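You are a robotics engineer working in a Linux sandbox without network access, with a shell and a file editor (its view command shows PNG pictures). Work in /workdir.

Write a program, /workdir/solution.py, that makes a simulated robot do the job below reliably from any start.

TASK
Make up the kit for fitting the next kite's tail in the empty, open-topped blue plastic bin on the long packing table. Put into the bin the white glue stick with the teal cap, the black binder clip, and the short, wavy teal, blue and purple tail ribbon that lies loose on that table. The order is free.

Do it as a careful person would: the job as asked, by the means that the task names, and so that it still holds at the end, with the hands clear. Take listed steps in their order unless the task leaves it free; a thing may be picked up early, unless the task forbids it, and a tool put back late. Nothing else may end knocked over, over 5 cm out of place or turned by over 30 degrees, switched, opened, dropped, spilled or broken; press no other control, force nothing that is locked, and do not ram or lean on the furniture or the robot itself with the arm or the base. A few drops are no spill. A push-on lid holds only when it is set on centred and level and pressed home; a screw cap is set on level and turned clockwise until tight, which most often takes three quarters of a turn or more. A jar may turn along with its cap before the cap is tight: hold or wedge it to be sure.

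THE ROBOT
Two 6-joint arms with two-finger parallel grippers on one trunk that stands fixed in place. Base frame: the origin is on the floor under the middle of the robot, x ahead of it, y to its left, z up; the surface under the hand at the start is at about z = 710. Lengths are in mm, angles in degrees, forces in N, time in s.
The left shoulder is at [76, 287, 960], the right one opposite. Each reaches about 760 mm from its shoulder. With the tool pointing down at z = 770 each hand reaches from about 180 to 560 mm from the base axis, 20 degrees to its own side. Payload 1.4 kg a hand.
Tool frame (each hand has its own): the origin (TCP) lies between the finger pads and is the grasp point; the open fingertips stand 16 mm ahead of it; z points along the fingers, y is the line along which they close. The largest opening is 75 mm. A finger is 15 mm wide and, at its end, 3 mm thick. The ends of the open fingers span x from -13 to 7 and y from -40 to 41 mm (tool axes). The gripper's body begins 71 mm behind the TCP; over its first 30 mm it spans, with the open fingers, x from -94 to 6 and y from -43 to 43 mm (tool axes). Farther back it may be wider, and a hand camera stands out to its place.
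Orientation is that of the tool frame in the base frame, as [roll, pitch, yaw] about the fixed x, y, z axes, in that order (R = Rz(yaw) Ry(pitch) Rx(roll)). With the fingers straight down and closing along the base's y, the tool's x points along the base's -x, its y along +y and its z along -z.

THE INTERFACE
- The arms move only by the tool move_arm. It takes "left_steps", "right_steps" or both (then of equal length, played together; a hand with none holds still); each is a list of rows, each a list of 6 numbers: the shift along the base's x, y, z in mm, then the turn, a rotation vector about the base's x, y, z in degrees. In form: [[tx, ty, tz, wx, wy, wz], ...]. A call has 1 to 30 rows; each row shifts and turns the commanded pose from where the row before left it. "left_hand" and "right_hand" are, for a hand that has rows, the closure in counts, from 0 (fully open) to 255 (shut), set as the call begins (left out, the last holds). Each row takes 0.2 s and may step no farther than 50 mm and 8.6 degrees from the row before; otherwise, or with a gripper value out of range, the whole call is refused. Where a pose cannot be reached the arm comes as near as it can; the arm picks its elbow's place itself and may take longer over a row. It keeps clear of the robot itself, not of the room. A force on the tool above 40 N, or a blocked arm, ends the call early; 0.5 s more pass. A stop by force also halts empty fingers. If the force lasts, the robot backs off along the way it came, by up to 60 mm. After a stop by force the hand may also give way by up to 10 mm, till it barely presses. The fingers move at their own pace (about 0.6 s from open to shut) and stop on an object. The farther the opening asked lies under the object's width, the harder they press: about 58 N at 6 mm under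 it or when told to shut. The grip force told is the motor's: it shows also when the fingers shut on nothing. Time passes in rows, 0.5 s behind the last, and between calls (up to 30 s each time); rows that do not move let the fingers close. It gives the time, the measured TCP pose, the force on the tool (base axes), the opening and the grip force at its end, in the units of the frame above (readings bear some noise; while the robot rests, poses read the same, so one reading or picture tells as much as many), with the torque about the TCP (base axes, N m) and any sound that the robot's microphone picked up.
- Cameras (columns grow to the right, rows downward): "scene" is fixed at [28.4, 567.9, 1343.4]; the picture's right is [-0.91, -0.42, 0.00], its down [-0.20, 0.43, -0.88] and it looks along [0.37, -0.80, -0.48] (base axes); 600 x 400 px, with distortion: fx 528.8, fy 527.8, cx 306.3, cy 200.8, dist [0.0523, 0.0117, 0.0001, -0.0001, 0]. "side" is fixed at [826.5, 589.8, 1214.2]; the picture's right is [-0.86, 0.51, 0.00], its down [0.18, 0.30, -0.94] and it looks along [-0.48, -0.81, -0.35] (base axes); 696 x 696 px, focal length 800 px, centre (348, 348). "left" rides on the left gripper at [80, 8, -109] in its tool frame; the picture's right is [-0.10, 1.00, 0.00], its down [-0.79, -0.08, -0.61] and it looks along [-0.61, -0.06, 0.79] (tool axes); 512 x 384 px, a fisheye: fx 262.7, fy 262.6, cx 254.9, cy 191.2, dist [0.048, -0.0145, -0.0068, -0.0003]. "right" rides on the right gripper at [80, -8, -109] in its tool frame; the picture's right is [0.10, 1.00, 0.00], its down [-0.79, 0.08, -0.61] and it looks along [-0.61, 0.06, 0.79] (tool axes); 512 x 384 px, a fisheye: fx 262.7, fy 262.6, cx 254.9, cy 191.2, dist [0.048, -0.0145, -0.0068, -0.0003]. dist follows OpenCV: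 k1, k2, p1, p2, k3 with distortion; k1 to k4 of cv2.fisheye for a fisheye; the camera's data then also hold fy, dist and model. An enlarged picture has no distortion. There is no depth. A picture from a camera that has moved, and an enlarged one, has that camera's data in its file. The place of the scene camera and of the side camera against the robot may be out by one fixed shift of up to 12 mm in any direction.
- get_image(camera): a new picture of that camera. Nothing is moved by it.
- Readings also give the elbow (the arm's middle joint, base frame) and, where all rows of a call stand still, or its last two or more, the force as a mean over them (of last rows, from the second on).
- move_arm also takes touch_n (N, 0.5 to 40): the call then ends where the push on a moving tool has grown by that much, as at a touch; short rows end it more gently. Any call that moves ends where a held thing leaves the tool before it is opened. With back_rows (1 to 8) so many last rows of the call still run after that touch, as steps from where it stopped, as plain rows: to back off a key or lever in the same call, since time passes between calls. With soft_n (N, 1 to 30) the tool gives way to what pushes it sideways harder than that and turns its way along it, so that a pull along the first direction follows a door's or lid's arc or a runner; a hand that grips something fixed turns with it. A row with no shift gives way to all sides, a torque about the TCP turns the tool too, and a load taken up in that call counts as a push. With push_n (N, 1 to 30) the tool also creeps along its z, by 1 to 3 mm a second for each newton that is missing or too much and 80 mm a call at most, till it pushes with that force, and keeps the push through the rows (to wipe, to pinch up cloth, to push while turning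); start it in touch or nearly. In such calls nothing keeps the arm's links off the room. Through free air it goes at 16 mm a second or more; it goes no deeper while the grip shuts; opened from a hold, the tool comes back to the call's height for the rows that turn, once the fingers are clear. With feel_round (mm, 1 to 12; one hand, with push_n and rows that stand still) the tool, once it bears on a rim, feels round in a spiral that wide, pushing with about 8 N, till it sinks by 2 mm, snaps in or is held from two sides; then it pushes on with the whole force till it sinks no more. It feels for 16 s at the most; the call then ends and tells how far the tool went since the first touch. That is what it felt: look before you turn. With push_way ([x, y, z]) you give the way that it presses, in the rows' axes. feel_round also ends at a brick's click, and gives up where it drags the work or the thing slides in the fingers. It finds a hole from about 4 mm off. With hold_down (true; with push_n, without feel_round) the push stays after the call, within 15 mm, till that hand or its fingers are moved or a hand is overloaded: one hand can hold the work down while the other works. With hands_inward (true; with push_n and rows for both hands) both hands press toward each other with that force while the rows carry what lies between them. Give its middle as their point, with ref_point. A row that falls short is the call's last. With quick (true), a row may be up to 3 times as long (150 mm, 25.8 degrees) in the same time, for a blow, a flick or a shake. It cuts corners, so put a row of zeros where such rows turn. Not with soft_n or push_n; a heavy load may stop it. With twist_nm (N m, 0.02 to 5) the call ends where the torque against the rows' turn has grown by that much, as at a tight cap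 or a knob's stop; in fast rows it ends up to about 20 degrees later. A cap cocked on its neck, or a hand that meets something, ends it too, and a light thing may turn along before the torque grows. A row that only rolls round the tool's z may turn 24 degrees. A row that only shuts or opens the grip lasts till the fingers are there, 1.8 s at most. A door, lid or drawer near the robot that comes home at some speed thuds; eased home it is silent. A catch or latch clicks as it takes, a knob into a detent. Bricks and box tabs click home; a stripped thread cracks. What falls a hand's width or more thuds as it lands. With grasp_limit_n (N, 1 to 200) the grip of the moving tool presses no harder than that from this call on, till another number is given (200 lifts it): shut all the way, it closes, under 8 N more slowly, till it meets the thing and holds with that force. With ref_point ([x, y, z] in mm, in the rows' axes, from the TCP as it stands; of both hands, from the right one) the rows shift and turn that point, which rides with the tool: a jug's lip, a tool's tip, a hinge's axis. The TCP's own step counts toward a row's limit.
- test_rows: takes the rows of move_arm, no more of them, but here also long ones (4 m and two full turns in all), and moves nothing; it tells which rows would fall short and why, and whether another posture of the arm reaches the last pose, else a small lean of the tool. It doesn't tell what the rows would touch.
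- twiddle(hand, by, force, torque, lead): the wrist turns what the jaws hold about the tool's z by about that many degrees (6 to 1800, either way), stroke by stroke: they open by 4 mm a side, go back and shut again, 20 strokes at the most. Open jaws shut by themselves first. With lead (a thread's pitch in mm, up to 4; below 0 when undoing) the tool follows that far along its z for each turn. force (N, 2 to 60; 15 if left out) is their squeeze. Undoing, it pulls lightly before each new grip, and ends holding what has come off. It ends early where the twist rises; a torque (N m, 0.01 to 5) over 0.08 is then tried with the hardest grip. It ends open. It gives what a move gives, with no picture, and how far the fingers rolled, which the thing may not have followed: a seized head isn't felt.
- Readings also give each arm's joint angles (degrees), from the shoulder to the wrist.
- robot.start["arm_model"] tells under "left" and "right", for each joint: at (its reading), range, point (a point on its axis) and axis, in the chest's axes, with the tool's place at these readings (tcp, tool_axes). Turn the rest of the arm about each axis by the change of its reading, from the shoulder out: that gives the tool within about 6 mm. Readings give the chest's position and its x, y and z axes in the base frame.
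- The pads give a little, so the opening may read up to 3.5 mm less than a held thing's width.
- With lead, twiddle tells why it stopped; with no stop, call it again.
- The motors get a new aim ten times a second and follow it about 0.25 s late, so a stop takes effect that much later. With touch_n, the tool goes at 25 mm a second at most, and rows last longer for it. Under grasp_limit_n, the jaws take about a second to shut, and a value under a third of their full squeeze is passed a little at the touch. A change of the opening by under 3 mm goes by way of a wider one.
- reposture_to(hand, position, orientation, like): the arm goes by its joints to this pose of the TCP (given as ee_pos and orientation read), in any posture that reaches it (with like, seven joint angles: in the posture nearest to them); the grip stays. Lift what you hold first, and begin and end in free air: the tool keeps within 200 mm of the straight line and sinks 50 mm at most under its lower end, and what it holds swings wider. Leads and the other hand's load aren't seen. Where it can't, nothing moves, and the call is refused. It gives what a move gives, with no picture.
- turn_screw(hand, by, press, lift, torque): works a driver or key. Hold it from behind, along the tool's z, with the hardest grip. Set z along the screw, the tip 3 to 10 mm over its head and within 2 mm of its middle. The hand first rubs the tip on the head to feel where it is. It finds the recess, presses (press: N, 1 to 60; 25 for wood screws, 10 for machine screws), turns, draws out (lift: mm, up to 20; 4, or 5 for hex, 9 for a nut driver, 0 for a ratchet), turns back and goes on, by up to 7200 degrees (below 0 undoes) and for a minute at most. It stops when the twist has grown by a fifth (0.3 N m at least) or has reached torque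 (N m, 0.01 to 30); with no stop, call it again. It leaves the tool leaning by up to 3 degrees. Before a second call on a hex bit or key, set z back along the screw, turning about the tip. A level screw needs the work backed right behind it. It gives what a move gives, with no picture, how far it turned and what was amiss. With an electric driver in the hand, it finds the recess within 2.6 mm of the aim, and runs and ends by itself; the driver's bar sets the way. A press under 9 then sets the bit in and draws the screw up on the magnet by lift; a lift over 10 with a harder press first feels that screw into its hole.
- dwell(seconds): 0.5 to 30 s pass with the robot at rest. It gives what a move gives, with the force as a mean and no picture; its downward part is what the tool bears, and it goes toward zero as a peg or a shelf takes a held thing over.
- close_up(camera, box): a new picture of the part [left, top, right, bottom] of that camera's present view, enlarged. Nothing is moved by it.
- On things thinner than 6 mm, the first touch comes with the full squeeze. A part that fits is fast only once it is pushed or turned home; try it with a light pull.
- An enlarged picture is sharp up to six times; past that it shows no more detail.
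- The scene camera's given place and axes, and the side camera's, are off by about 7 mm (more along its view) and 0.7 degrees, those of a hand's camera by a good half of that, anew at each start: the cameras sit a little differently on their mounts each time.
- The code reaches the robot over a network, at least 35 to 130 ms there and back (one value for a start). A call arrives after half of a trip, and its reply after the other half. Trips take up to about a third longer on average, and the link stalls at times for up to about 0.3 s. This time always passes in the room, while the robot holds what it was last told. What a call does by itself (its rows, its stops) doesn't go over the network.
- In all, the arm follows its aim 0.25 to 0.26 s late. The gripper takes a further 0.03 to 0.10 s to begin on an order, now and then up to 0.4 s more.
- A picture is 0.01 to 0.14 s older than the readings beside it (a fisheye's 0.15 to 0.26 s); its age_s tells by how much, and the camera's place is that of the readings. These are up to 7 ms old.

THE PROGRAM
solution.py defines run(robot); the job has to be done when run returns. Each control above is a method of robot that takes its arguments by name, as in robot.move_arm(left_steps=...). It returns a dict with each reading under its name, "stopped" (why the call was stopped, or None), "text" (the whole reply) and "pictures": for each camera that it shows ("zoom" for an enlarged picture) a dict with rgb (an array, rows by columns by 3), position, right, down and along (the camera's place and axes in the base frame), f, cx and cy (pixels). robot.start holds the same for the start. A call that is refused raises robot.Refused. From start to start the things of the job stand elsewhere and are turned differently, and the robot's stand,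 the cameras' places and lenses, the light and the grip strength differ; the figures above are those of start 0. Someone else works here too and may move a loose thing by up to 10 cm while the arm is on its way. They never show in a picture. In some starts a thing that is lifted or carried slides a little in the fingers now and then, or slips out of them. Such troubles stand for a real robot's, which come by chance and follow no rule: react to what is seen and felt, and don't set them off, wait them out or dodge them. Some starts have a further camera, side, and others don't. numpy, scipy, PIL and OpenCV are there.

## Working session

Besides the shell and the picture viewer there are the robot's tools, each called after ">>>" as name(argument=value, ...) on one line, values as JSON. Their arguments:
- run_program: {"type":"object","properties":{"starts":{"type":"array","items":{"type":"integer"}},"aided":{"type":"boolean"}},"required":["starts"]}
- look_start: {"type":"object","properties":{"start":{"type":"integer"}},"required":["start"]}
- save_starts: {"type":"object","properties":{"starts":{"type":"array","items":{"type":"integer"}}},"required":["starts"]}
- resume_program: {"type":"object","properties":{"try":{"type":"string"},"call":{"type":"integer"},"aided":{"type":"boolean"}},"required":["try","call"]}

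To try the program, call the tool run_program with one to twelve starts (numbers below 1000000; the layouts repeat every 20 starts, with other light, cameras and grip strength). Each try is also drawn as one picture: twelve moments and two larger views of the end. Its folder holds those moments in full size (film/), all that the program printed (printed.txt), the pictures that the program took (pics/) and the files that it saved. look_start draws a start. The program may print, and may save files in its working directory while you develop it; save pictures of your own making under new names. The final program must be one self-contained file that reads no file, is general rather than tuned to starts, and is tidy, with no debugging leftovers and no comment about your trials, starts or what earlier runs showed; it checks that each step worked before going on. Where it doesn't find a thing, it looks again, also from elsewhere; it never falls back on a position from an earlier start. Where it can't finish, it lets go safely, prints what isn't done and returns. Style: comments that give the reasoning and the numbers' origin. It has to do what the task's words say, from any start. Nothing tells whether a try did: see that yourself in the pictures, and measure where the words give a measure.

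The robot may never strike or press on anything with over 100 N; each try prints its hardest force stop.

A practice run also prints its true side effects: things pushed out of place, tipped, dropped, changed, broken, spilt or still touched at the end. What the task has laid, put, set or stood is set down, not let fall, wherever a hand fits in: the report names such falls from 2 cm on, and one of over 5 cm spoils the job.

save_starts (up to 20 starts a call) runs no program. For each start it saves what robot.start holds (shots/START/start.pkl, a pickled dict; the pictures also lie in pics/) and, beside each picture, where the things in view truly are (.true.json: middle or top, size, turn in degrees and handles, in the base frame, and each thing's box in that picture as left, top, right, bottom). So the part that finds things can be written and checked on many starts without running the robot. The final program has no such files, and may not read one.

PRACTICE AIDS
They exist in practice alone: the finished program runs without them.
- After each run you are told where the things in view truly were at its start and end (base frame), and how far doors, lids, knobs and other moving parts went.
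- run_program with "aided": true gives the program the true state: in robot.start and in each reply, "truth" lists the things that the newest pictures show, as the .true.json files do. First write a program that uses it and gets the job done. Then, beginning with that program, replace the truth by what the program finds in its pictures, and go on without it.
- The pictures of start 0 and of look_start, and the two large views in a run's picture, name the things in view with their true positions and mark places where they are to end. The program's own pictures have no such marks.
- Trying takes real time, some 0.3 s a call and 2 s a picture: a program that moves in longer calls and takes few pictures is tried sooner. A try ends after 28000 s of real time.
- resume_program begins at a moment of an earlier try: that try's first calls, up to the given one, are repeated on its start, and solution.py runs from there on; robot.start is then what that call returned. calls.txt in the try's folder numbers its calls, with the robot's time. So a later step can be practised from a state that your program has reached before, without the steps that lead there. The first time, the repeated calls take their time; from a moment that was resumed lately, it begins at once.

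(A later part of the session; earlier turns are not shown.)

>>> run_program(starts=[44,48,52,51,46,62], aided=true)

```text
start 44: the program ran to its end; ended at 1093 s after 537 calls; force stops 0; side effects: binder clip was let fall 3 cm into its place; picture: runs/019_start44/film.png
truly, at the start (base frame, mm): glue stick middle [390.0, 28.0, 758.0], turned 129.0 degrees; bin marked TAILS middle [663.0, -7.0, 773.0], turned 92.0 degrees; binder clip middle [358.0, -46.0, 718.0], turned -93.0 degrees; curled ribbon middle [472.0, 39.0, 714.0]
truly, at the end (base frame, mm): glue stick middle [617.0, 3.0, 763.0], turned 129.0 degrees; bin marked TAILS middle [663.0, -7.0, 773.0], turned 92.0 degrees; binder clip middle [658.0, 17.0, 723.0], turned -4.0 degrees; curled ribbon middle [632.0, -36.0, 726.0]; kite rod middle [547.0, 426.0, 711.0]; long rainbow tail middle [546.0, 340.0, 695.0]; crumpled tissue middle [439.0, 662.0, 717.0]
truly, parts that move: tape reel turns from 0 (shut) to 360 (open) degrees: 0 at the start, 0 to 0 on the way, 0 at the end
Setback: the binder clip is no longer where it was
Setback: FAULT: pretending that the bin has moved
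Setback: the bin is no longer where it was
Done: the binder clip, the ribbon and the glue stick are in the bin.

start 48: the program ran to its end; ended at 720 s after 388 calls; force stops 0; side effects: none; picture: runs/019_start48/film.png
truly, at the start (base frame, mm): glue stick middle [306.0, 30.0, 758.0], turned -92.0 degrees; bin marked TAILS middle [588.0, -36.0, 772.0], turned -90.0 degrees; binder clip middle [326.0, -62.0, 718.0], turned -42.0 degrees; curled ribbon middle [422.0, 39.0, 714.0]; kite rod middle [545.0, 224.0, 711.0]
truly, at the end (base frame, mm): glue stick middle [512.0, -40.0, 762.0], turned -160.0 degrees; bin marked TAILS middle [588.0, -36.0, 772.0], turned -90.0 degrees; binder clip middle [572.0, -50.0, 722.0], turned 91.0 degrees; curled ribbon middle [563.0, -21.0, 728.0]; kite rod middle [497.0, 426.0, 711.0]; long rainbow tail middle [496.0, 340.0, 695.0]; crumpled tissue middle [388.0, 662.0, 717.0]; kite rod middle [541.0, 471.0, 711.0]; kite rod middle [545.0, 224.0, 711.0]
truly, parts that move: tape reel turns from 0 (shut) to 360 (open) degrees: 0 at the start, 0 to 0 on the way, 0 at the end
Setback: FAULT: pretending that the bin has moved
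Done: the binder clip, the ribbon and the glue stick are in the bin.

start 52: the program ran to its end; ended at 668 s after 372 calls; force stops 0; side effects: none; picture: runs/019_start52/film.png
truly, at the start (base frame, mm): glue stick middle [301.0, 9.0, 758.0], turned 77.0 degrees; bin marked TAILS middle [604.0, -15.0, 773.0], turned 93.0 degrees; binder clip middle [430.0, -107.0, 718.0], turned 135.0 degrees; curled ribbon middle [422.0, 39.0, 714.0]; kite rod middle [545.0, 224.0, 711.0]
truly, at the end (base frame, mm): glue stick middle [555.0, -19.0, 763.0], turned 142.0 degrees; bin marked TAILS middle [604.0, -15.0, 773.0], turned 93.0 degrees; binder clip middle [608.0, 8.0, 723.0], turned -174.0 degrees; curled ribbon middle [638.0, -32.0, 726.0]; kite rod middle [497.0, 426.0, 711.0]; long rainbow tail middle [496.0, 340.0, 695.0]; kite rod middle [541.0, 471.0, 711.0]; crumpled tissue middle [388.0, 662.0, 717.0]; kite rod middle [545.0, 224.0, 711.0]; kite rod middle [553.0, -560.0, 711.0]
truly, parts that move: tape reel turns from 0 (shut) to 360 (open) degrees: 0 at the start, 0 to 0 on the way, 0 at the end
Setback: FAULT: pretending that the bin has moved
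Done: the binder clip, the ribbon and the glue stick are in the bin.

start 51: the program ran to its end; ended at 806 s after 408 calls; force stops 0; side effects: none; picture: runs/019_start51/film.png
truly, at the start (base frame, mm): glue stick middle [309.0, 47.0, 758.0], turned 140.0 degrees; bin marked TAILS middle [555.0, -52.0, 772.0], turned 88.0 degrees; binder clip middle [375.0, -101.0, 718.0], turned 164.0 degrees; curled ribbon middle [372.0, 39.0, 714.0]; kite rod middle [495.0, 224.0, 711.0]; packed kite middle [595.0, -181.0, 746.0]; packed kite middle [599.0, -179.0, 730.0], turned 90.0 degrees; packed kite middle [592.0, -180.0, 722.0], turned 90.0 degrees; packed kite middle [599.0, -237.0, 730.0], turned 90.0 degrees; packed kite middle [604.0, -179.0, 714.0], turned 90.0 degrees; packed kite middle [634.0, -237.0, 746.0]; packed kite middle [595.0, -296.0, 746.0]; long rainbow tail middle [446.0, 340.0, 695.0]; packed kite middle [638.0, -179.0, 738.0], turned 90.0 degrees; packed kite middle [629.0, -237.0, 738.0], turned 90.0 degrees
truly, at the end (base frame, mm): glue stick middle [578.0, -58.0, 762.0], turned 98.0 degrees; bin marked TAILS middle [555.0, -52.0, 772.0], turned 88.0 degrees; binder clip middle [487.0, -43.0, 722.0], turned 89.0 degrees; curled ribbon middle [583.0, -23.0, 718.0]; kite rod middle [447.0, 426.0, 711.0]; long rainbow tail middle [446.0, 340.0, 695.0]; kite rod middle [491.0, 471.0, 711.0]; kite rod middle [495.0, 224.0, 711.0]; crumpled tissue middle [338.0, 662.0, 717.0]; packed kite middle [608.0, -354.0, 746.0]; kite rod middle [503.0, -560.0, 711.0]; kite with tails middle [570.0, 429.0, 710.0]; packed kite middle [595.0, -296.0, 746.0]; packed kite middle [599.0, -354.0, 722.0], turned 90.0 degrees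; kite rod middle [482.0, 630.0, 711.0]; packed kite middle [625.0, -354.0, 738.0], turned 90.0 degrees
truly, parts that move: tape reel turns from 0 (shut) to 360 (open) degrees: 0 at the start, 0 to 0 on the way, 0 at the end
Setback: the binder clip is no longer where it was
Setback: the ribbon has slipped
Done: the binder clip, the ribbon and the glue stick are in the bin.

start 46: the program ran to its end; ended at 630 s after 345 calls; force stops 0; side effects: none; picture: runs/019_start46/film.png
truly, at the start (base frame, mm): glue stick middle [283.0, 16.0, 758.0], turned 102.0 degrees; bin marked TAILS middle [554.0, -15.0, 773.0], turned 93.0 degrees; binder clip middle [299.0, -65.0, 718.0], turned 175.0 degrees; curled ribbon middle [372.0, 39.0, 714.0]; kite rod middle [495.0, 224.0, 711.0]
truly, at the end (base frame, mm): glue stick middle [497.0, -15.0, 763.0], turned 167.0 degrees; bin marked TAILS middle [553.0, -15.0, 773.0], turned 93.0 degrees; binder clip middle [564.0, 16.0, 723.0], turned -176.0 degrees; curled ribbon middle [604.0, 29.0, 727.0]; kite rod middle [447.0, 426.0, 711.0]; long rainbow tail middle [446.0, 340.0, 695.0]; kite rod middle [491.0, 471.0, 711.0]; crumpled tissue middle [338.0, 662.0, 717.0]; kite rod middle [495.0, 224.0, 711.0]; packed kite middle [608.0, -354.0, 746.0]; kite rod middle [503.0, -560.0, 711.0]; packed kite middle [595.0, -296.0, 746.0]; packed kite middle [599.0, -354.0, 722.0], turned 90.0 degrees; kite with tails middle [570.0, 429.0, 710.0]; packed kite middle [625.0, -354.0, 738.0], turned 90.0 degrees; packed kite middle [599.0, -237.0, 730.0], turned 90.0 degrees
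truly, parts that move: tape reel turns from 0 (shut) to 360 (open) degrees: 0 at the start, 0 to 0 on the way, 0 at the end
Setback: the ribbon has slipped
Done: the binder clip, the ribbon and the glue stick are in the bin.

start 62: the program ran to its end; ended at 1101 s after 551 calls; force stops 0; side effects: none; picture: runs/019_start62/film.png
truly, at the start (base frame, mm): glue stick middle [316.0, 1.0, 758.0], turned 108.0 degrees; bin marked TAILS middle [554.0, -15.0, 773.0], turned 93.0 degrees; binder clip middle [246.0, -31.0, 718.0], turned 99.0 degrees; curled ribbon middle [372.0, 39.0, 714.0]; kite rod middle [495.0, 224.0, 711.0]; long rainbow tail middle [446.0, 340.0, 695.0]; kite rod middle [447.0, 426.0, 711.0]
truly, at the end (base frame, mm): glue stick middle [514.0, -6.0, 763.0], turned 141.0 degrees; bin marked TAILS middle [554.0, -15.0, 773.0], turned 93.0 degrees; binder clip middle [569.0, -49.0, 723.0], turned -172.0 degrees; curled ribbon middle [544.0, -66.0, 727.0]; kite rod middle [447.0, 426.0, 711.0]; long rainbow tail middle [446.0, 340.0, 695.0]; kite rod middle [491.0, 471.0, 711.0]; kite rod middle [495.0, 224.0, 711.0]; crumpled tissue middle [338.0, 662.0, 717.0]; kite rod middle [503.0, -560.0, 711.0]; packed kite middle [608.0, -354.0, 746.0]; kite with tails middle [570.0, 429.0, 710.0]; packed kite middle [595.0, -296.0, 746.0]; packed kite middle [599.0, -354.0, 722.0], turned 90.0 degrees; kite rod middle [482.0, 630.0, 711.0]; packed kite middle [625.0, -354.0, 738.0], turned 90.0 degrees
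truly, parts that move: tape reel turns from 0 (shut) to 360 (open) degrees: 0 at the start, 0 to 0 on the way, 0 at the end
Setback: the binder clip is no longer where it was
Setback: the binder clip has slipped
Setback: the fingers missed the binder clip
Done: the binder clip, the ribbon and the glue stick are in the bin.
```

```bash
cd /workdir; ls; ls runs | tail -20; cat runs/019_start44/notes.txt | head -120
```

```text
__pycache__
bare.pkl
binwire.py
build.sh
cal_0_100.pkl
cal_0_104.pkl
cal_0_108.pkl
cal_0_114.pkl
cal_1_100.pkl
cal_1_110.pkl
camlib.py
clips.pkl
data.py
det_100.pkl
det_110.pkl
dev.py
dev_tail.py
e1.py
e2.py
e3.py
ed.py
exp.py
fa.py
feas.py
feas2.py
fitmodel.py
geo.py
hard1.pkl
hard2.pkl
keep_solution.py
kin.py
lag.py
lg.py
mc.py
mc2.py
mc3.py
mc_a.txt
mk_fault.py
mk_world.py
mont.py
o1.txt
o2.txt
par.sh
pics
runs
sfm.py
shots
sol.py
sol_a.py
solution.py
src
src_bak1
src_bak2
start0
summ.py
t1.py
t10.py
t11.py
t12.py
t13.py
t14.py
t15.py
t16.py
t17.py
t18.py
t19.py
t2.py
t20.py
t21.py
t22.py
t23.py
t24.py
t25.py
t26.py
t27.py
t28.py
t29.py
t3.py
t30.py
t31.py
t32.py
t33.py
t34.py
t35.py
t36.py
t37.py
t38.py
t39.py
t4.py
t40.py
t41.py
t42.py
t5.py
t6.py
t7.py
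t8.py
t9.py
tile.py
trk.py
view
015_start6
016_start6
017_start41
017_start43
017_start45
017_start47
017_start49
017_start54
018_start41
018_start43
018_start45
018_start47
018_start49
018_start54
019_start44
019_start46
019_start48
019_start51
019_start52
019_start62
[30|p12] calibration 0.29 947 1444
[36|p14] in bin ('bind', 0) ('ribb', 0) ('glue', 0)
[36|p14] stock [661.5 -25.1 710. ] 0.79 ('bind', [340.0, -54.0, 717.0], -8, False) ('ribb', [470.0, 27.0, 714.0], False, False) ('glue', [390.0, 18.0, 758.0], 0, np.True_)
[36|p14] worth binder clip 19.83 23.60
[36|p14] plan binder clip right [339. -56. 732.][-8. -0.  8.] 56 23.13 True [649. -54. 749.][ 90.  14. -29.] 10.04
[51|p15] refit [-0.97] [-0.97] [ 16. -16.   0.] [ 12.9 -16.5   0. ] 5.40 -0.89
[51|p15] PRINT Setback: the binder clip is no longer where it was
[99|p29] in bin ('bind', 0) ('ribb', 0) ('glue', 0)
[99|p29] stock [662.  -23.7 710. ] 0.89 ('bind', [341.0, -113.0, 717.0], 15, False) ('ribb', [470.0, 28.0, 714.0], False, False) ('glue', [390.0, 19.0, 758.0], 0, np.True_)
[99|p29] worth binder clip 16.36 16.36
[99|p29] plan binder clip right [ 340. -112.  732.][15. -0. -8.] 56 15.97 True [667. -58. 754.][ 96.   7. -35.] 13.26
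[114|p30] refit [0.85] [0.91] [-0.6 -1.2  0. ] [-0.5 -1.2  0. ] 1.98 -0.90
[114|p30] shift [-0.5 -1.2  0. ]
[118|p30] closed 31.20 [-0.38, -0.27, -0.42]
[134|p30] PRINT Setback: FAULT: pretending that the bin has moved
[151|p30] down 31.30 [-0.88, -0.2, 0.3]
[204|p44] in bin ('bind', 0) ('ribb', 0) ('glue', 0)
[204|p44] stock [660.9 -24.2 710. ] 0.34 ('bind', [341.0, -114.0, 717.0], 13, False) ('ribb', [470.0, 28.0, 714.0], False, False) ('glue', [390.0, 18.0, 758.0], 0, np.True_)
[204|p44] worth binder clip 17.60 17.60
[204|p44] plan binder clip right [ 338. -114.  729.][ 7. 10.  0.] 47 18.00 True [658. -33. 763.][101.  25. -31.] 13.54
[219|p45] refit [0.56] [0.68] [1.6 1.7 0. ] [1.1 1.6 0. ] 4.63 -0.82
[219|p45] shift [1.1 1.6 0. ]
[223|p45] closed 30.80 [0.13, -0.06, 0.88]
[240|p46] bin [0.96] [0.98] [ 2.3 -1.8  0. ] 0.44 30.80
[253|p46] down 30.80 [-3.3 -0.3 -2.9]
[272|p47] in bin ('bind', 168) ('ribb', 0) ('glue', 0)
[272|p47] packed binder clip [660.4 -26.9 749.6]
[272|p47] worth ribbon 22.02 23.60
[272|p47] plan ribbon right [479.  60. 727.][72. 20.  0.] 44 17.78 True [647. -48. 754.][ 89.  19. -27.] 10.49
[290|p48] overlap 0.88 0.71
[290|p48] shift [0.22, -0.07, -0.0]
[296|p48] closed 1.60 [ 0.7  1.5 -0.7]
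[316|p49] bin [0.5] [0.52] [ 2.8 -0.1  0. ] 0.47 1.50
[332|p49] down 1.50 [-1.6 -0.8 -1.1]
[356|p50] in bin ('bind', 169) ('ribb', 234) ('glue', 0)
[356|p50] packed ribbon [653.1 -44.4 739. ]
[356|p50] plan glue stick right [390.  14. 789.][90. 42.  0.] 62 57.83 True [623. -22. 794.][ 0. 42.  0.] 20.00
[371|p51] refit [0.77, 0.91] [0.88, 0.95] [-1.6 -1.4  0. ] [-1.6 -0.9  0. ] 0.00 -0.58
[371|p51] shift [-1.6 -0.9  0. ]
[375|p51] closed 23.80 [0.56, 0.37, -0.54]
[392|p52] bin [0.98] [0.95] [12.1 -1.3  0. ] 1.57 23.60
[392|p52] PRINT Setback: the bin is no longer where it was
[411|p52] down 23.60 [ 1.1  1.3 -0.8]
[464|p66] in bin ('bind', 260) ('ribb', 219) ('glue', 0)
[464|p66] stock [662.5 -23.7 710. ] 0.59 ('glue', [395.0, 20.0, 758.0], 0, np.True_)
[464|p66] plan glue stick left [391.  20. 789.][ 0. 42.  0.] 62 52.03 True [611. -12. 794.][ 1. 42.  0.] 10.15
[479|p67] refit [0.67, 0.78] [0.9, 0.93] [ 0.9 -2.8  0. ] [ 0.4 -2.7  0. ] 0.00 -0.55
[479|p67] shift [ 0.4 -2.7  0. ]
[483|p67] closed 23.20 [0.11, -0.79, 0.24]
[500|p68] bin [0.97] [0.96] [2.2 0.5 0. ] 0.04 23.20
[517|p68] down 23.20 [ 0.6  0.1 -1.5]
[537|p69] in bin ('bind', 190) ('ribb', 203) ('glue', 333)
[537|p69] packed glue stick [616.1 -11.5 761.6]
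[537|p69] PRINT Done: the binder clip, the ribbon and the glue stick are in the bin.
[537|p69] cpu 210.92
```

```bash
cd /workdir; sh build.sh; wc sol.py; cat build.sh; cat src/p0*.py src/p1*.py
```

```text
 1727 10632 81606 sol.py
cd /workdir; cat src/p*.py > dev.py; cat dev.py dev_tail.py > solution.py
grep -v '^ *note(' dev.py > sol.py
"""Put the binder clip, the tail ribbon and the glue stick into the blue bin.

The motors' readings are off by degrees, so the hand cameras first survey the
table and calibrate both arms from their own pictures. Each thing is then found
by fitting its shape to the pictures, looked at again from close by, picked up,
carried along a path checked against a model of the hand, and set down on the
bin's floor. The stick goes last because, standing in the bin, it would be in
the hand's way. Lengths are in mm, angles in degrees, forces in N.
"""
from itertools import combinations, product

import cv2
import numpy as np
from scipy.optimize import minimize
from scipy.spatial.transform import Rotation


# ------------------------------------------------------------------ geometry

TABLE = 710.0                       # height of the table top, from the task
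DOWN = np.diag([-1.0, 1.0, -1.0])   # fingers straight down, closing along y
UP = np.array([0.0, 0.0, 1.0])
HANDS = ('right', 'left')
SIDE = {'left': 1, 'right': -1}
OPEN = 75.0                         # widest opening
TIP = 16.0                          # fingertips ahead of the TCP


def turn(vector):
    """Rotation matrices of rotation vectors in degrees, of any leading shape."""
    vector = np.radians(np.asarray(vector, float))
    flat = Rotation.from_rotvec(vector.reshape(-1, 3)).as_matrix()
    return flat.reshape(vector.shape[:-1] + (3, 3))


def turn_between(R_from, R_to):
    return Rotation.from_matrix(R_to @ R_from.T).as_rotvec(degrees=True)


def about(axis, angle):
    return turn(np.multiply.outer(angle, np.eye(3)[axis]))


def attitude(yaw, pitch=0.0, roll=0.0):
    """Tool axes. At yaw 0 the camera is on the robot's side of the fingers;
    pitch points the fingers away from the camera's side and keeps both tips
    level; roll leans the hand along the closing line."""
    return about(2, yaw) @ about(1, -np.asarray(pitch)) @ about(0, roll) @ DOWN


def heading(yaw):
    return np.array([np.cos(np.radians(yaw)), np.sin(np.radians(yaw)), 0.0])


def bearing(vector):
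    return np.degrees(np.arctan2(vector[..., 1], vector[..., 0]))


def norm(vector):
    return np.sqrt(np.einsum('...i,...i', vector, vector))


def unit(vector):
    return vector / (norm(vector)[..., None] + 1e-12)


def apply(R, vector):
    return np.einsum('...ij,...j->...i', R, vector)


def squared_up(R):
    """The nearest true rotation to axes that were given rounded."""
    u, _, v = np.linalg.svd(R)
    return u @ v


def read_pose(reply, hand):
    angles = reply[hand + '_orientation']
    return (np.array(reply[hand + '_ee_pos'], float),
            Rotation.from_euler('xyz', angles, degrees=True).as_matrix())


class Arm:
    """Kinematics of one arm, and the errors between its read and true poses."""

    def __init__(self, start, hand):
        model = start['arm_model'][hand]
        real = [i for i, axis in enumerate(model['axis']) if norm(axis) > 0.5]
        chest = np.array(start['chest axes']).T
        origin = np.array(start['chest position'])
        self.at = np.array(model['at'])[real]
        self.range = np.array(model['range'])[real]
        self.points = np.array(model['point'])[real] @ chest.T + origin
        self.axes = unit(np.array(model['axis'])[real] @ chest.T)
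        self.tcp = chest @ model['tcp'] + origin
        self.tool = squared_up(chest @ np.array(model['tool_axes']).T)

        # The link lengths are taken from a posture with the upper arm upright,
        # the forearm ahead and the tool pointing down.
        p, R, joints, axes = self.chain(np.array([0.0, 0, 90, 90, 90, 0]))
        self.signs = np.sign([axes[0][2], axes[4][0], axes[5][2]])
        self.base = joints[0][:2]
        self.shoulder = np.array([joints[1][0] - joints[0][0], joints[1][2]])
        self.upper = norm((joints[2] - joints[1])[[0, 2]])
        ahead, up = (joints[3] - joints[2])[[0, 2]]
        self.fore = np.hypot(ahead, up)
        self.crank = np.degrees(np.arctan2(ahead, up))
        wrist = np.array([joints[5][0], joints[5][1], joints[4][2]])
        self.link = joints[3][2] - wrist[2]
        self.wrist_to_tcp = R.T @ (p - wrist)

        # Joint offsets (6), shift of the base (3), shift and turn of the
        # camera on its mount (3 + 3). calibrate() fills them in.
        self.errors = np.zeros(15)
        picture = start['pictures'][hand]
        p, R = read_pose(start, hand)
        axes = np.array([picture['right'], picture['down'], picture['along']]).T
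        self.mount = R.T @ (picture['position'] - p), R.T @ squared_up(axes)
        self.mishaps = []   # tool poses at which taking or setting down went wrong

    def chain(self, q):
        R, shift, joints, axes = np.eye(3), np.zeros(3), [], []
        for i, (point, axis) in enumerate(zip(self.points, self.axes)):
            joints.append(apply(R, point) + shift)
            axes.append(apply(R, axis))
            step = turn(np.multiply.outer(q[..., i] - self.at[i], axis))
            shift = apply(R, point - apply(step, point)) + shift
            R = R @ step
        return apply(R, self.tcp) + shift, R @ self.tool, joints, axes

    def forward(self, q):
        return self.chain(q)[:2]

    def inverse(self, p, R):
        """Elbow-up joint angles, and the degrees left to the nearest limit."""
        wrist = p - R @ self.wrist_to_tcp
        out = wrist[..., :2] - self.base
        swing = np.arctan2(out[..., 1], out[..., 0])
        local = about(2, -np.degrees(swing)) @ R
        x, z = local[..., 0], local[..., 2]
        lean = np.arctan2(z[..., 0], -z[..., 2])
        side = np.arcsin(np.clip(z[..., 1], -1, 1))
        ahead = x[..., 0] * np.cos(lean) + x[..., 2] * np.sin(lean)
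        along = x[..., 0] * np.sin(lean) - x[..., 2] * np.cos(lean)
        spin = np.arctan2(along * np.sin(side) - x[..., 1] * np.cos(side), -ahead)
        u = norm(out) - self.link * np.sin(lean) - self.shoulder[0]
        v = wrist[..., 2] + self.link * np.cos(lean) - self.shoulder[1]
        span = np.hypot(u, v)
        cosine = (span ** 2 - self.upper ** 2 - self.fore ** 2) / (2 * self.upper * self.fore)
        bend = np.arccos(np.clip(cosine, -1, 1))
        lift = np.degrees(np.arctan2(u, v) - np.arctan2(
            self.fore * np.sin(bend), self.upper + self.fore * np.cos(bend)))
        elbow = np.degrees(bend) - self.crank + 90
        q = np.stack([self.signs[0] * np.degrees(swing), lift, elbow,
                      180 - np.degrees(lean) - lift - elbow,
                      90 + self.signs[1] * np.degrees(side),
                      self.signs[2] * np.degrees(spin)], -1)
        margin = np.minimum(q - self.range[:, 0], self.range[:, 1] - q).min(-1)
        # Within 15 degrees of straight the elbow leaves no reach for corrections.
        straight = np.where(cosine < 1, np.degrees(bend), self.upper + self.fore - span)
        return q, np.minimum(margin, straight - 15)

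    def true_pose(self, q, errors=None):
        errors = self.errors if errors is None else errors
        p, R = self.forward(q + errors[:6])
        return p + errors[6:9], R

    def joints_for(self, p, R):
        """Joint readings at which the tool truly has this pose, and their margin."""
        q, margin = self.inverse(p - self.errors[6:9], R)
        q = q - self.errors[:6]
        within = np.minimum(q - self.range[:, 0], self.range[:, 1] - q).min(-1)
        return q, np.minimum(margin, within)

    def dislike(self, p, R):
        """Up to 10 for each mishap within some 25 mm and 20 degrees of these poses."""
        return sum(10 * np.exp(-(norm(p - there) / 25) ** 2 - 4 * ((R - axes) ** 2).sum((-1, -2)))
                   for there, axes in self.mishaps)

    def camera_on_tool(self, errors=None):
        errors = self.errors if errors is None else errors
        offset, axes = self.mount
        return offset + axes @ errors[9:12], turn(errors[12:15]) @ axes

    def camera_pose(self, q, errors=None):
        p, R = self.true_pose(q, errors)
        offset, axes = self.camera_on_tool(errors)
        return p + R @ offset, R @ axes


class View:
    """A picture of a hand's fisheye camera with the joint readings beside it."""

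    def __init__(self, arm, hand, picture, reply):
        self.arm, self.hand = arm, hand
        self.rgb = np.asarray(picture['rgb'], np.uint8)
        self.focal = np.array([picture['f'], picture['fy']])
        self.centre = np.array([picture['cx'], picture['cy']])
        self.dist = picture['dist']
        self.q = arm.inverse(*read_pose(reply, hand))[0]
        self.gap = reply[hand + '_finger_gap']
        self.evidence = {}
        self.place()

    def place(self):
        self.position, self.axes = self.arm.camera_pose(self.q)

    def stretch(self, angle):
        k, a = self.dist, angle * angle
        return 1 + a * (k[0] + a * (k[1] + a * (k[2] + a * k[3])))

    def pixels(self, local):
        """Pixels of points given in the camera's own axes."""
        aside = np.hypot(local[..., 0], local[..., 1]) + 1e-6
        angle = np.arctan2(aside, local[..., 2])
        # The lens's polynomial folds back beyond the picture's corners.
        radius = np.where(angle < 1.25, angle * self.stretch(angle), 5.0)
        return local[..., :2] * (radius / aside)[..., None] * self.focal + self.centre

    def project(self, points):
        return self.pixels((points - self.position) @ self.axes)

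    def local_rays(self, pixels):
        plane = (pixels - self.centre) / self.focal
        angle = radius = norm(plane)
        for _ in range(6):
            angle = radius / self.stretch(angle)
        return np.concatenate([unit(plane) * np.sin(angle)[..., None],
                               np.cos(angle)[..., None]], -1)

    def rays(self, pixels):
        return self.local_rays(pixels) @ self.axes.T

    def on_level(self, pixels, height):
        rays = self.rays(pixels)
        reach = (height - self.position[2]) / np.minimum(rays[..., 2], -1e-3)
        return self.position + rays * reach[..., None]

    def sample(self, image, points):
        """An image of this view, resampled at a 2-D array of points."""
        at = self.project(points).astype(np.float32)
        return cv2.remap(image, at[..., 0], at[..., 1], cv2.INTER_LINEAR)


def level_grid(x_range, y_range, height, step):
    x, y = np.meshgrid(np.arange(*x_range, step), np.arange(*y_range, step), indexing='ij')
    return np.stack([x, y, np.full(x.shape, height)], -1).astype(float)
```

```bash
cd /workdir; ls src; cat src/p2*.py src/p3*.py
```

```text
p0_head.py
p1_geometry.py
p2_hand.py
p3_calib.py
p4_see.py
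p5_plan.py
p6_motion.py
p7_job.py

# ---------------------------------------------------------------- hand model

# A finger as sections from its tip to its root, measured in the cameras'
# pictures: tool z, x of its slanted back edge, its thickness outside the pad.
FINGER = ((16, -7, 3), (-11, -32, 9), (-39, -58, 19), (-52, -77, 25), (-57, -94, 25),
          (-71, -94, 25))
FINGER_FRONT = 6.0


def outline(corners, step=9.0):
    """Points along a closed chain of corners."""
    corners = np.array(corners, float)
    return np.vstack([np.linspace(a, b, int(norm(b - a) / step) + 1, endpoint=False)
                      for a, b in zip(corners, np.roll(corners, -1, axis=0))])


def ring(radius, height, count=12):
    angle = np.linspace(0, 2 * np.pi, count, endpoint=False)
    return np.stack([radius * np.cos(angle), radius * np.sin(angle), np.full(count, height)], -1)


def disc(radius):
    return cv2.getStructuringElement(cv2.MORPH_ELLIPSE, (2 * radius + 1, 2 * radius + 1))


def hand_points(hand, gap):
    """Points on the hand, its camera and its wrist, in tool axes."""
    parts = []
    for side in (-1, 1):
        back = [(x, side * (gap / 2 + out), z) for z, x, out in FINGER]
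        front = [(FINGER_FRONT, y, z) for _, y, z in back[::-1]]
        parts += [outline(back + front),
                  np.linspace((-94, side * gap / 2, -57), (-94, side * (gap / 2 + 25), -57), 3)]
        parts += [np.linspace(a, b, int((b[0] - a[0]) / 17) + 2)[1:-1]
                  for a, b in zip(back[1:4], front[::-1][1:4])]
    # The rail that the fingers run on, from the task's figures.
    parts += [outline([(-94, -44, z), (6, -44, z), (6, 44, z), (-94, 44, z)], 12)
              for z in (-72, -88)]
    # Its face is dotted so closely that the stick's top can't pass between the dots.
    parts.append(np.array(list(product(np.linspace(-77, -11, 5), (-26, -9, 9, 26), [-71]))))
    # The finger motor, then the wrist's two motors, all about the roll axis.
    parts += [ring(radius, z, 10) + (-44, 0, 0)
              for radius, z in ((30, -105), (30, -125), (36, -145), (44, -170), (44, -200))]
    parts.append(np.linspace((-88, -15, -110), (-88, 15, -110), 3))
    # The camera's rod and housing stand a little to one side.
    side = SIDE[hand]
    parts += [np.linspace((-15, side * y, -117), (78, side * y, -117), 14) for y in (3, 13)]
    parts += [outline([(74, side * y, -120), (93, side * y, -104), (109, side * y, -124),
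                       (90, side * y, -139)], 13) for y in (-3, 21)]
    return np.vstack(parts)


# The motor that tilts the hand sideways stands out from the wrist, away from
# the shoulder: 62 across and 92 long, as the fixed cameras show it.
MOTOR = np.vstack([ring(31, z) for z in (50, 64, 78, 92)] + [ring(15, 92, 5)])


def to_world(points, p, R):
    return np.float32(points) @ np.float32(np.swapaxes(R, -1, -2)) + np.float32(p)[..., None, :]


def motor_points(arm, p, R):
    """Where that motor is, for each pose of the tool."""
    wrist = p - R @ arm.wrist_to_tcp
    across = unit(np.cross(UP, wrist - (*arm.base, 0)))
    out = unit(np.cross(R[..., 2], across))
    return to_world(MOTOR, wrist, np.stack([across, np.cross(out, across), out], -1))


def free_of_hand(view, margin):
    """Mask of the pixels that the view's own hand and the lens's rim leave free."""
    parts = [outline([(6, -44, -71), (6, 44, -71), (-94, 44, -71), (-94, -44, -71)]),
             outline([(6, -44, -71), (6, 44, -71), (6, 44, -110), (6, -44, -110)])]
    for side, sections in product((-1, 1), zip(FINGER, FINGER[1:])):
        parts.append(np.array([(x, side * (view.gap / 2 + out), z) for z, back, thick in sections
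                               for x in (back, FINGER_FRONT) for out in (0, thick)], float))
    offset, axes = view.arm.camera_on_tool()
    mask = np.zeros(view.rgb.shape[:2], np.uint8)
    for part in parts:
        corners = view.pixels((part - offset) @ axes)
        cv2.fillConvexPoly(mask, cv2.convexHull(corners.round().astype(np.int32)), 1)
    mask = 1 - cv2.dilate(mask, disc(margin))
    rows, columns = np.indices(mask.shape)
    mask[np.hypot(columns - view.centre[0], rows - view.centre[1]) > 280] = 0
    return mask


# --------------------------------------------------------------- calibration

# Expected sizes of Arm.errors. The task gives 2 to 6 degrees and some mm at the
# hand, and for its camera about 4 mm, more along the view, and 0.4 degrees.
ERROR_SIZES = np.array([2, 2, 2, 3, 3, 3, 3, 3, 3, 2, 2, 6, 0.3, 0.3, 0.3])
# What one posture may differ from that by sag and play: mm, then degrees.
PLAY = np.array([1.0, 1.0, 1.0, 0.25, 0.25, 0.25])
# The corner of a fingertip that stands out farthest in the hand's camera:
# tool x, distance outside the pad, tool z.
TIP_CORNER = (5.3, 2.0, 16.0)


def fingertips(views):
    """Pixels of the two open fingertips. The fingers are the only thing that
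    stays grey while the colourful table passes behind them."""
    stack = np.array([view.rgb for view in views], np.float32)
    colour = np.percentile(stack.max(-1) - stack.min(-1), 80, axis=0)
    view, tips = views[0], []
    offset, axes = view.arm.camera_on_tool()
    for side in (-1, 1):
        corner = np.array(TIP_CORNER) * [1, side, 1] + [0, side * view.gap / 2, 0]
        u, v = view.pixels((corner - offset) @ axes).astype(int)
        left, top = u - 35, v - 30
        window = cv2.resize(colour[top:v + 50, left:u + 35], None, fx=4, fy=4,
                            interpolation=cv2.INTER_LINEAR)
        grey, ground = np.percentile(window, 10), np.median(window[:160])
        finger = (window < grey + 0.35 * (ground - grey)).astype(np.uint8)
        finger = cv2.morphologyEx(finger, cv2.MORPH_OPEN, disc(5))
        _, labels = cv2.connectedComponents(finger)
        rows, columns = np.nonzero(labels == np.bincount(labels[-1], finger[-1]).argmax())
        end = rows < rows.min() + 8
        found = (np.array([columns[end].mean(), rows.min()]) + 0.5) / 4 - 0.5
        tips.append((corner, found + [left, top]))
    return tips


def table_features(view):
    """SIFT features of the picture laid flat on the table, where all views look alike."""
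    step = 1.25
    grid = level_grid((170, 850), (-450, 500), TABLE, step)
    grey = cv2.cvtColor(view.rgb, cv2.COLOR_RGB2GRAY)
    flat, usable = cv2.split(view.sample(cv2.merge([grey, free_of_hand(view, 16)]), grid))
    usable[norm(grid - view.position) > 700] = 0
    # The low threshold takes in the wood's faint grain.
    sift = cv2.SIFT_create(nfeatures=1800, contrastThreshold=0.008, edgeThreshold=15)
    keys, marks = sift.detectAndCompute(flat, usable)
    if len(keys) < 20:
        return None
    places = grid[0, 0] + step * np.array([(key.pt[1], key.pt[0], 0) for key in keys])
    return places, unit(places - view.position) @ view.axes, np.sqrt(marks / marks.sum(1)[:, None])


def matched_rays(views):
    """For every feature seen twice: the two views' numbers and their local rays."""
    features = [table_features(view) for view in views]
    matches = []
    for i, j in combinations([k for k, f in enumerate(features) if f], 2):
        (places_i, rays_i, marks_i), (places_j, rays_j, marks_j) = features[i], features[j]
        cost = 2 - 2 * marks_i @ marks_j.T
        # Two uncalibrated views disagree by up to 90 mm on the table.
        for axis in (0, 1):
            cost[np.abs(np.subtract.outer(places_i[:, axis], places_j[:, axis])) > 90] = 4
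        best = cost.argmin(1)
        first, second = np.partition(cost, 1, axis=1)[:, :2].T
        mutual = cost.argmin(0)[best] == np.arange(len(best))
        good = np.nonzero(mutual & (first < 0.6 * second) & (first < 0.3))[0]
        if len(good) < 12:
            continue
        _, inliers = cv2.findHomography(places_i[good, :2], places_j[best[good], :2],
                                        cv2.RANSAC, 3.0)
        if inliers is not None and inliers.sum() >= 10:
            good = good[inliers[:, 0] > 0]
            matches.append((np.full(len(good), i), np.full(len(good), j),
                            rays_i[good], rays_j[best[good]]))
    return [np.concatenate(column) for column in zip(*matches)]


def calibrate(arms, views):
    """Fit both arms' errors so that the views agree with each other, with the
    table's height and with the fingertips. Tells whether that worked."""
    own = {hand: [k for k, view in enumerate(views) if view.hand == hand] for hand in HANDS}
    tips = {hand: fingertips([views[k] for k in own[hand]]) for hand in HANDS}
    matches = matched_rays(views)
    if not matches:
        return False
    first, second, rays_1, rays_2 = matches
    q = np.array([view.q for view in views])
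    focal = views[0].focal[0]
    sizes = np.concatenate([ERROR_SIZES, ERROR_SIZES, np.tile(PLAY, len(views))])

    def misses(x):
        """Pixels by which rays fail to meet, and to meet on the table; the
        height at which they meet; pixels by which the fingertips are off."""
        places, axes, at_tips = np.zeros((len(views), 3)), np.zeros((len(views), 3, 3)), []
        for hand, errors in zip(HANDS, x[:30].reshape(2, 15)):
            places[own[hand]], axes[own[hand]] = arms[hand].camera_pose(q[own[hand]], errors)
            offset, mount = arms[hand].camera_on_tool(errors)
            at_tips += [views[own[hand][0]].pixels((corner - offset) @ mount) - seen
                        for corner, seen in tips[hand]]
        play = x[30:].reshape(-1, 6)
        places, axes = places + play[:, :3], turn(play[:, 3:]) @ axes
        a, b = apply(axes[first], rays_1), apply(axes[second], rays_2)
        base = places[second] - places[first]
        normal = unit(np.cross(base, a))
        across = np.cross(normal, b)
        spot = a * ((TABLE - places[first, 2]) / a[:, 2])[:, None] - base
        reach = (base * across).sum(1) / ((a * across).sum(1) + 1e-9)
        return ((normal * b).sum(1) * focal, (unit(spot) * across).sum(1) * focal,
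                places[first, 2] + reach * a[:, 2], np.concatenate(at_tips))

    def residuals(x):
        apart, off_table, _, at_tips = misses(x)
        return np.concatenate([apart, off_table, at_tips, x / sizes])

    x = np.concatenate([arms[hand].errors for hand in HANDS] + [np.zeros(6 * len(views))])
    # The table's height counts only once the rays meet, and only for features
    # near it: the rolled kites lie 20 to 40 mm higher and would tilt the fit.
    for scale, band in ((20, 0), (8, 0), (3, 0), (1, 0), (1, 12), (1, 8), (0.7, 5), (0.5, 5)):
        apart, off_table, heights, at_tips = misses(x)
        on_table = np.abs(heights - TABLE) < band
        weights = np.concatenate([
            0.5 / np.hypot(1, apart / scale),
            0.5 / np.hypot(1, off_table / (scale + band / 4)) * on_table,
            1.0 / np.hypot(1, at_tips / (3 * scale)), np.ones(len(x))])
        now = residuals(x)
        slopes = np.array([residuals(x + 1e-3 * e) - now for e in np.eye(len(x))]).T / 1e-3
        x = x - np.linalg.lstsq(slopes * weights[:, None], now * weights, rcond=None)[0]
    # A sound fit rests on hundreds of matches a hand and misses by a third of a pixel.
    counts = [np.isin([first, second], own[hand]).any(0).sum() for hand in HANDS]
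    note('calibration', np.median(np.abs(misses(x)[0])), *counts)
    if min(counts) < 120 or np.median(np.abs(misses(x)[0])) > 1:
        return False
    for hand, errors in zip(HANDS, x[:30].reshape(2, 15)):
        arms[hand].errors = errors
    for view in views:
        view.place()
    return True
```

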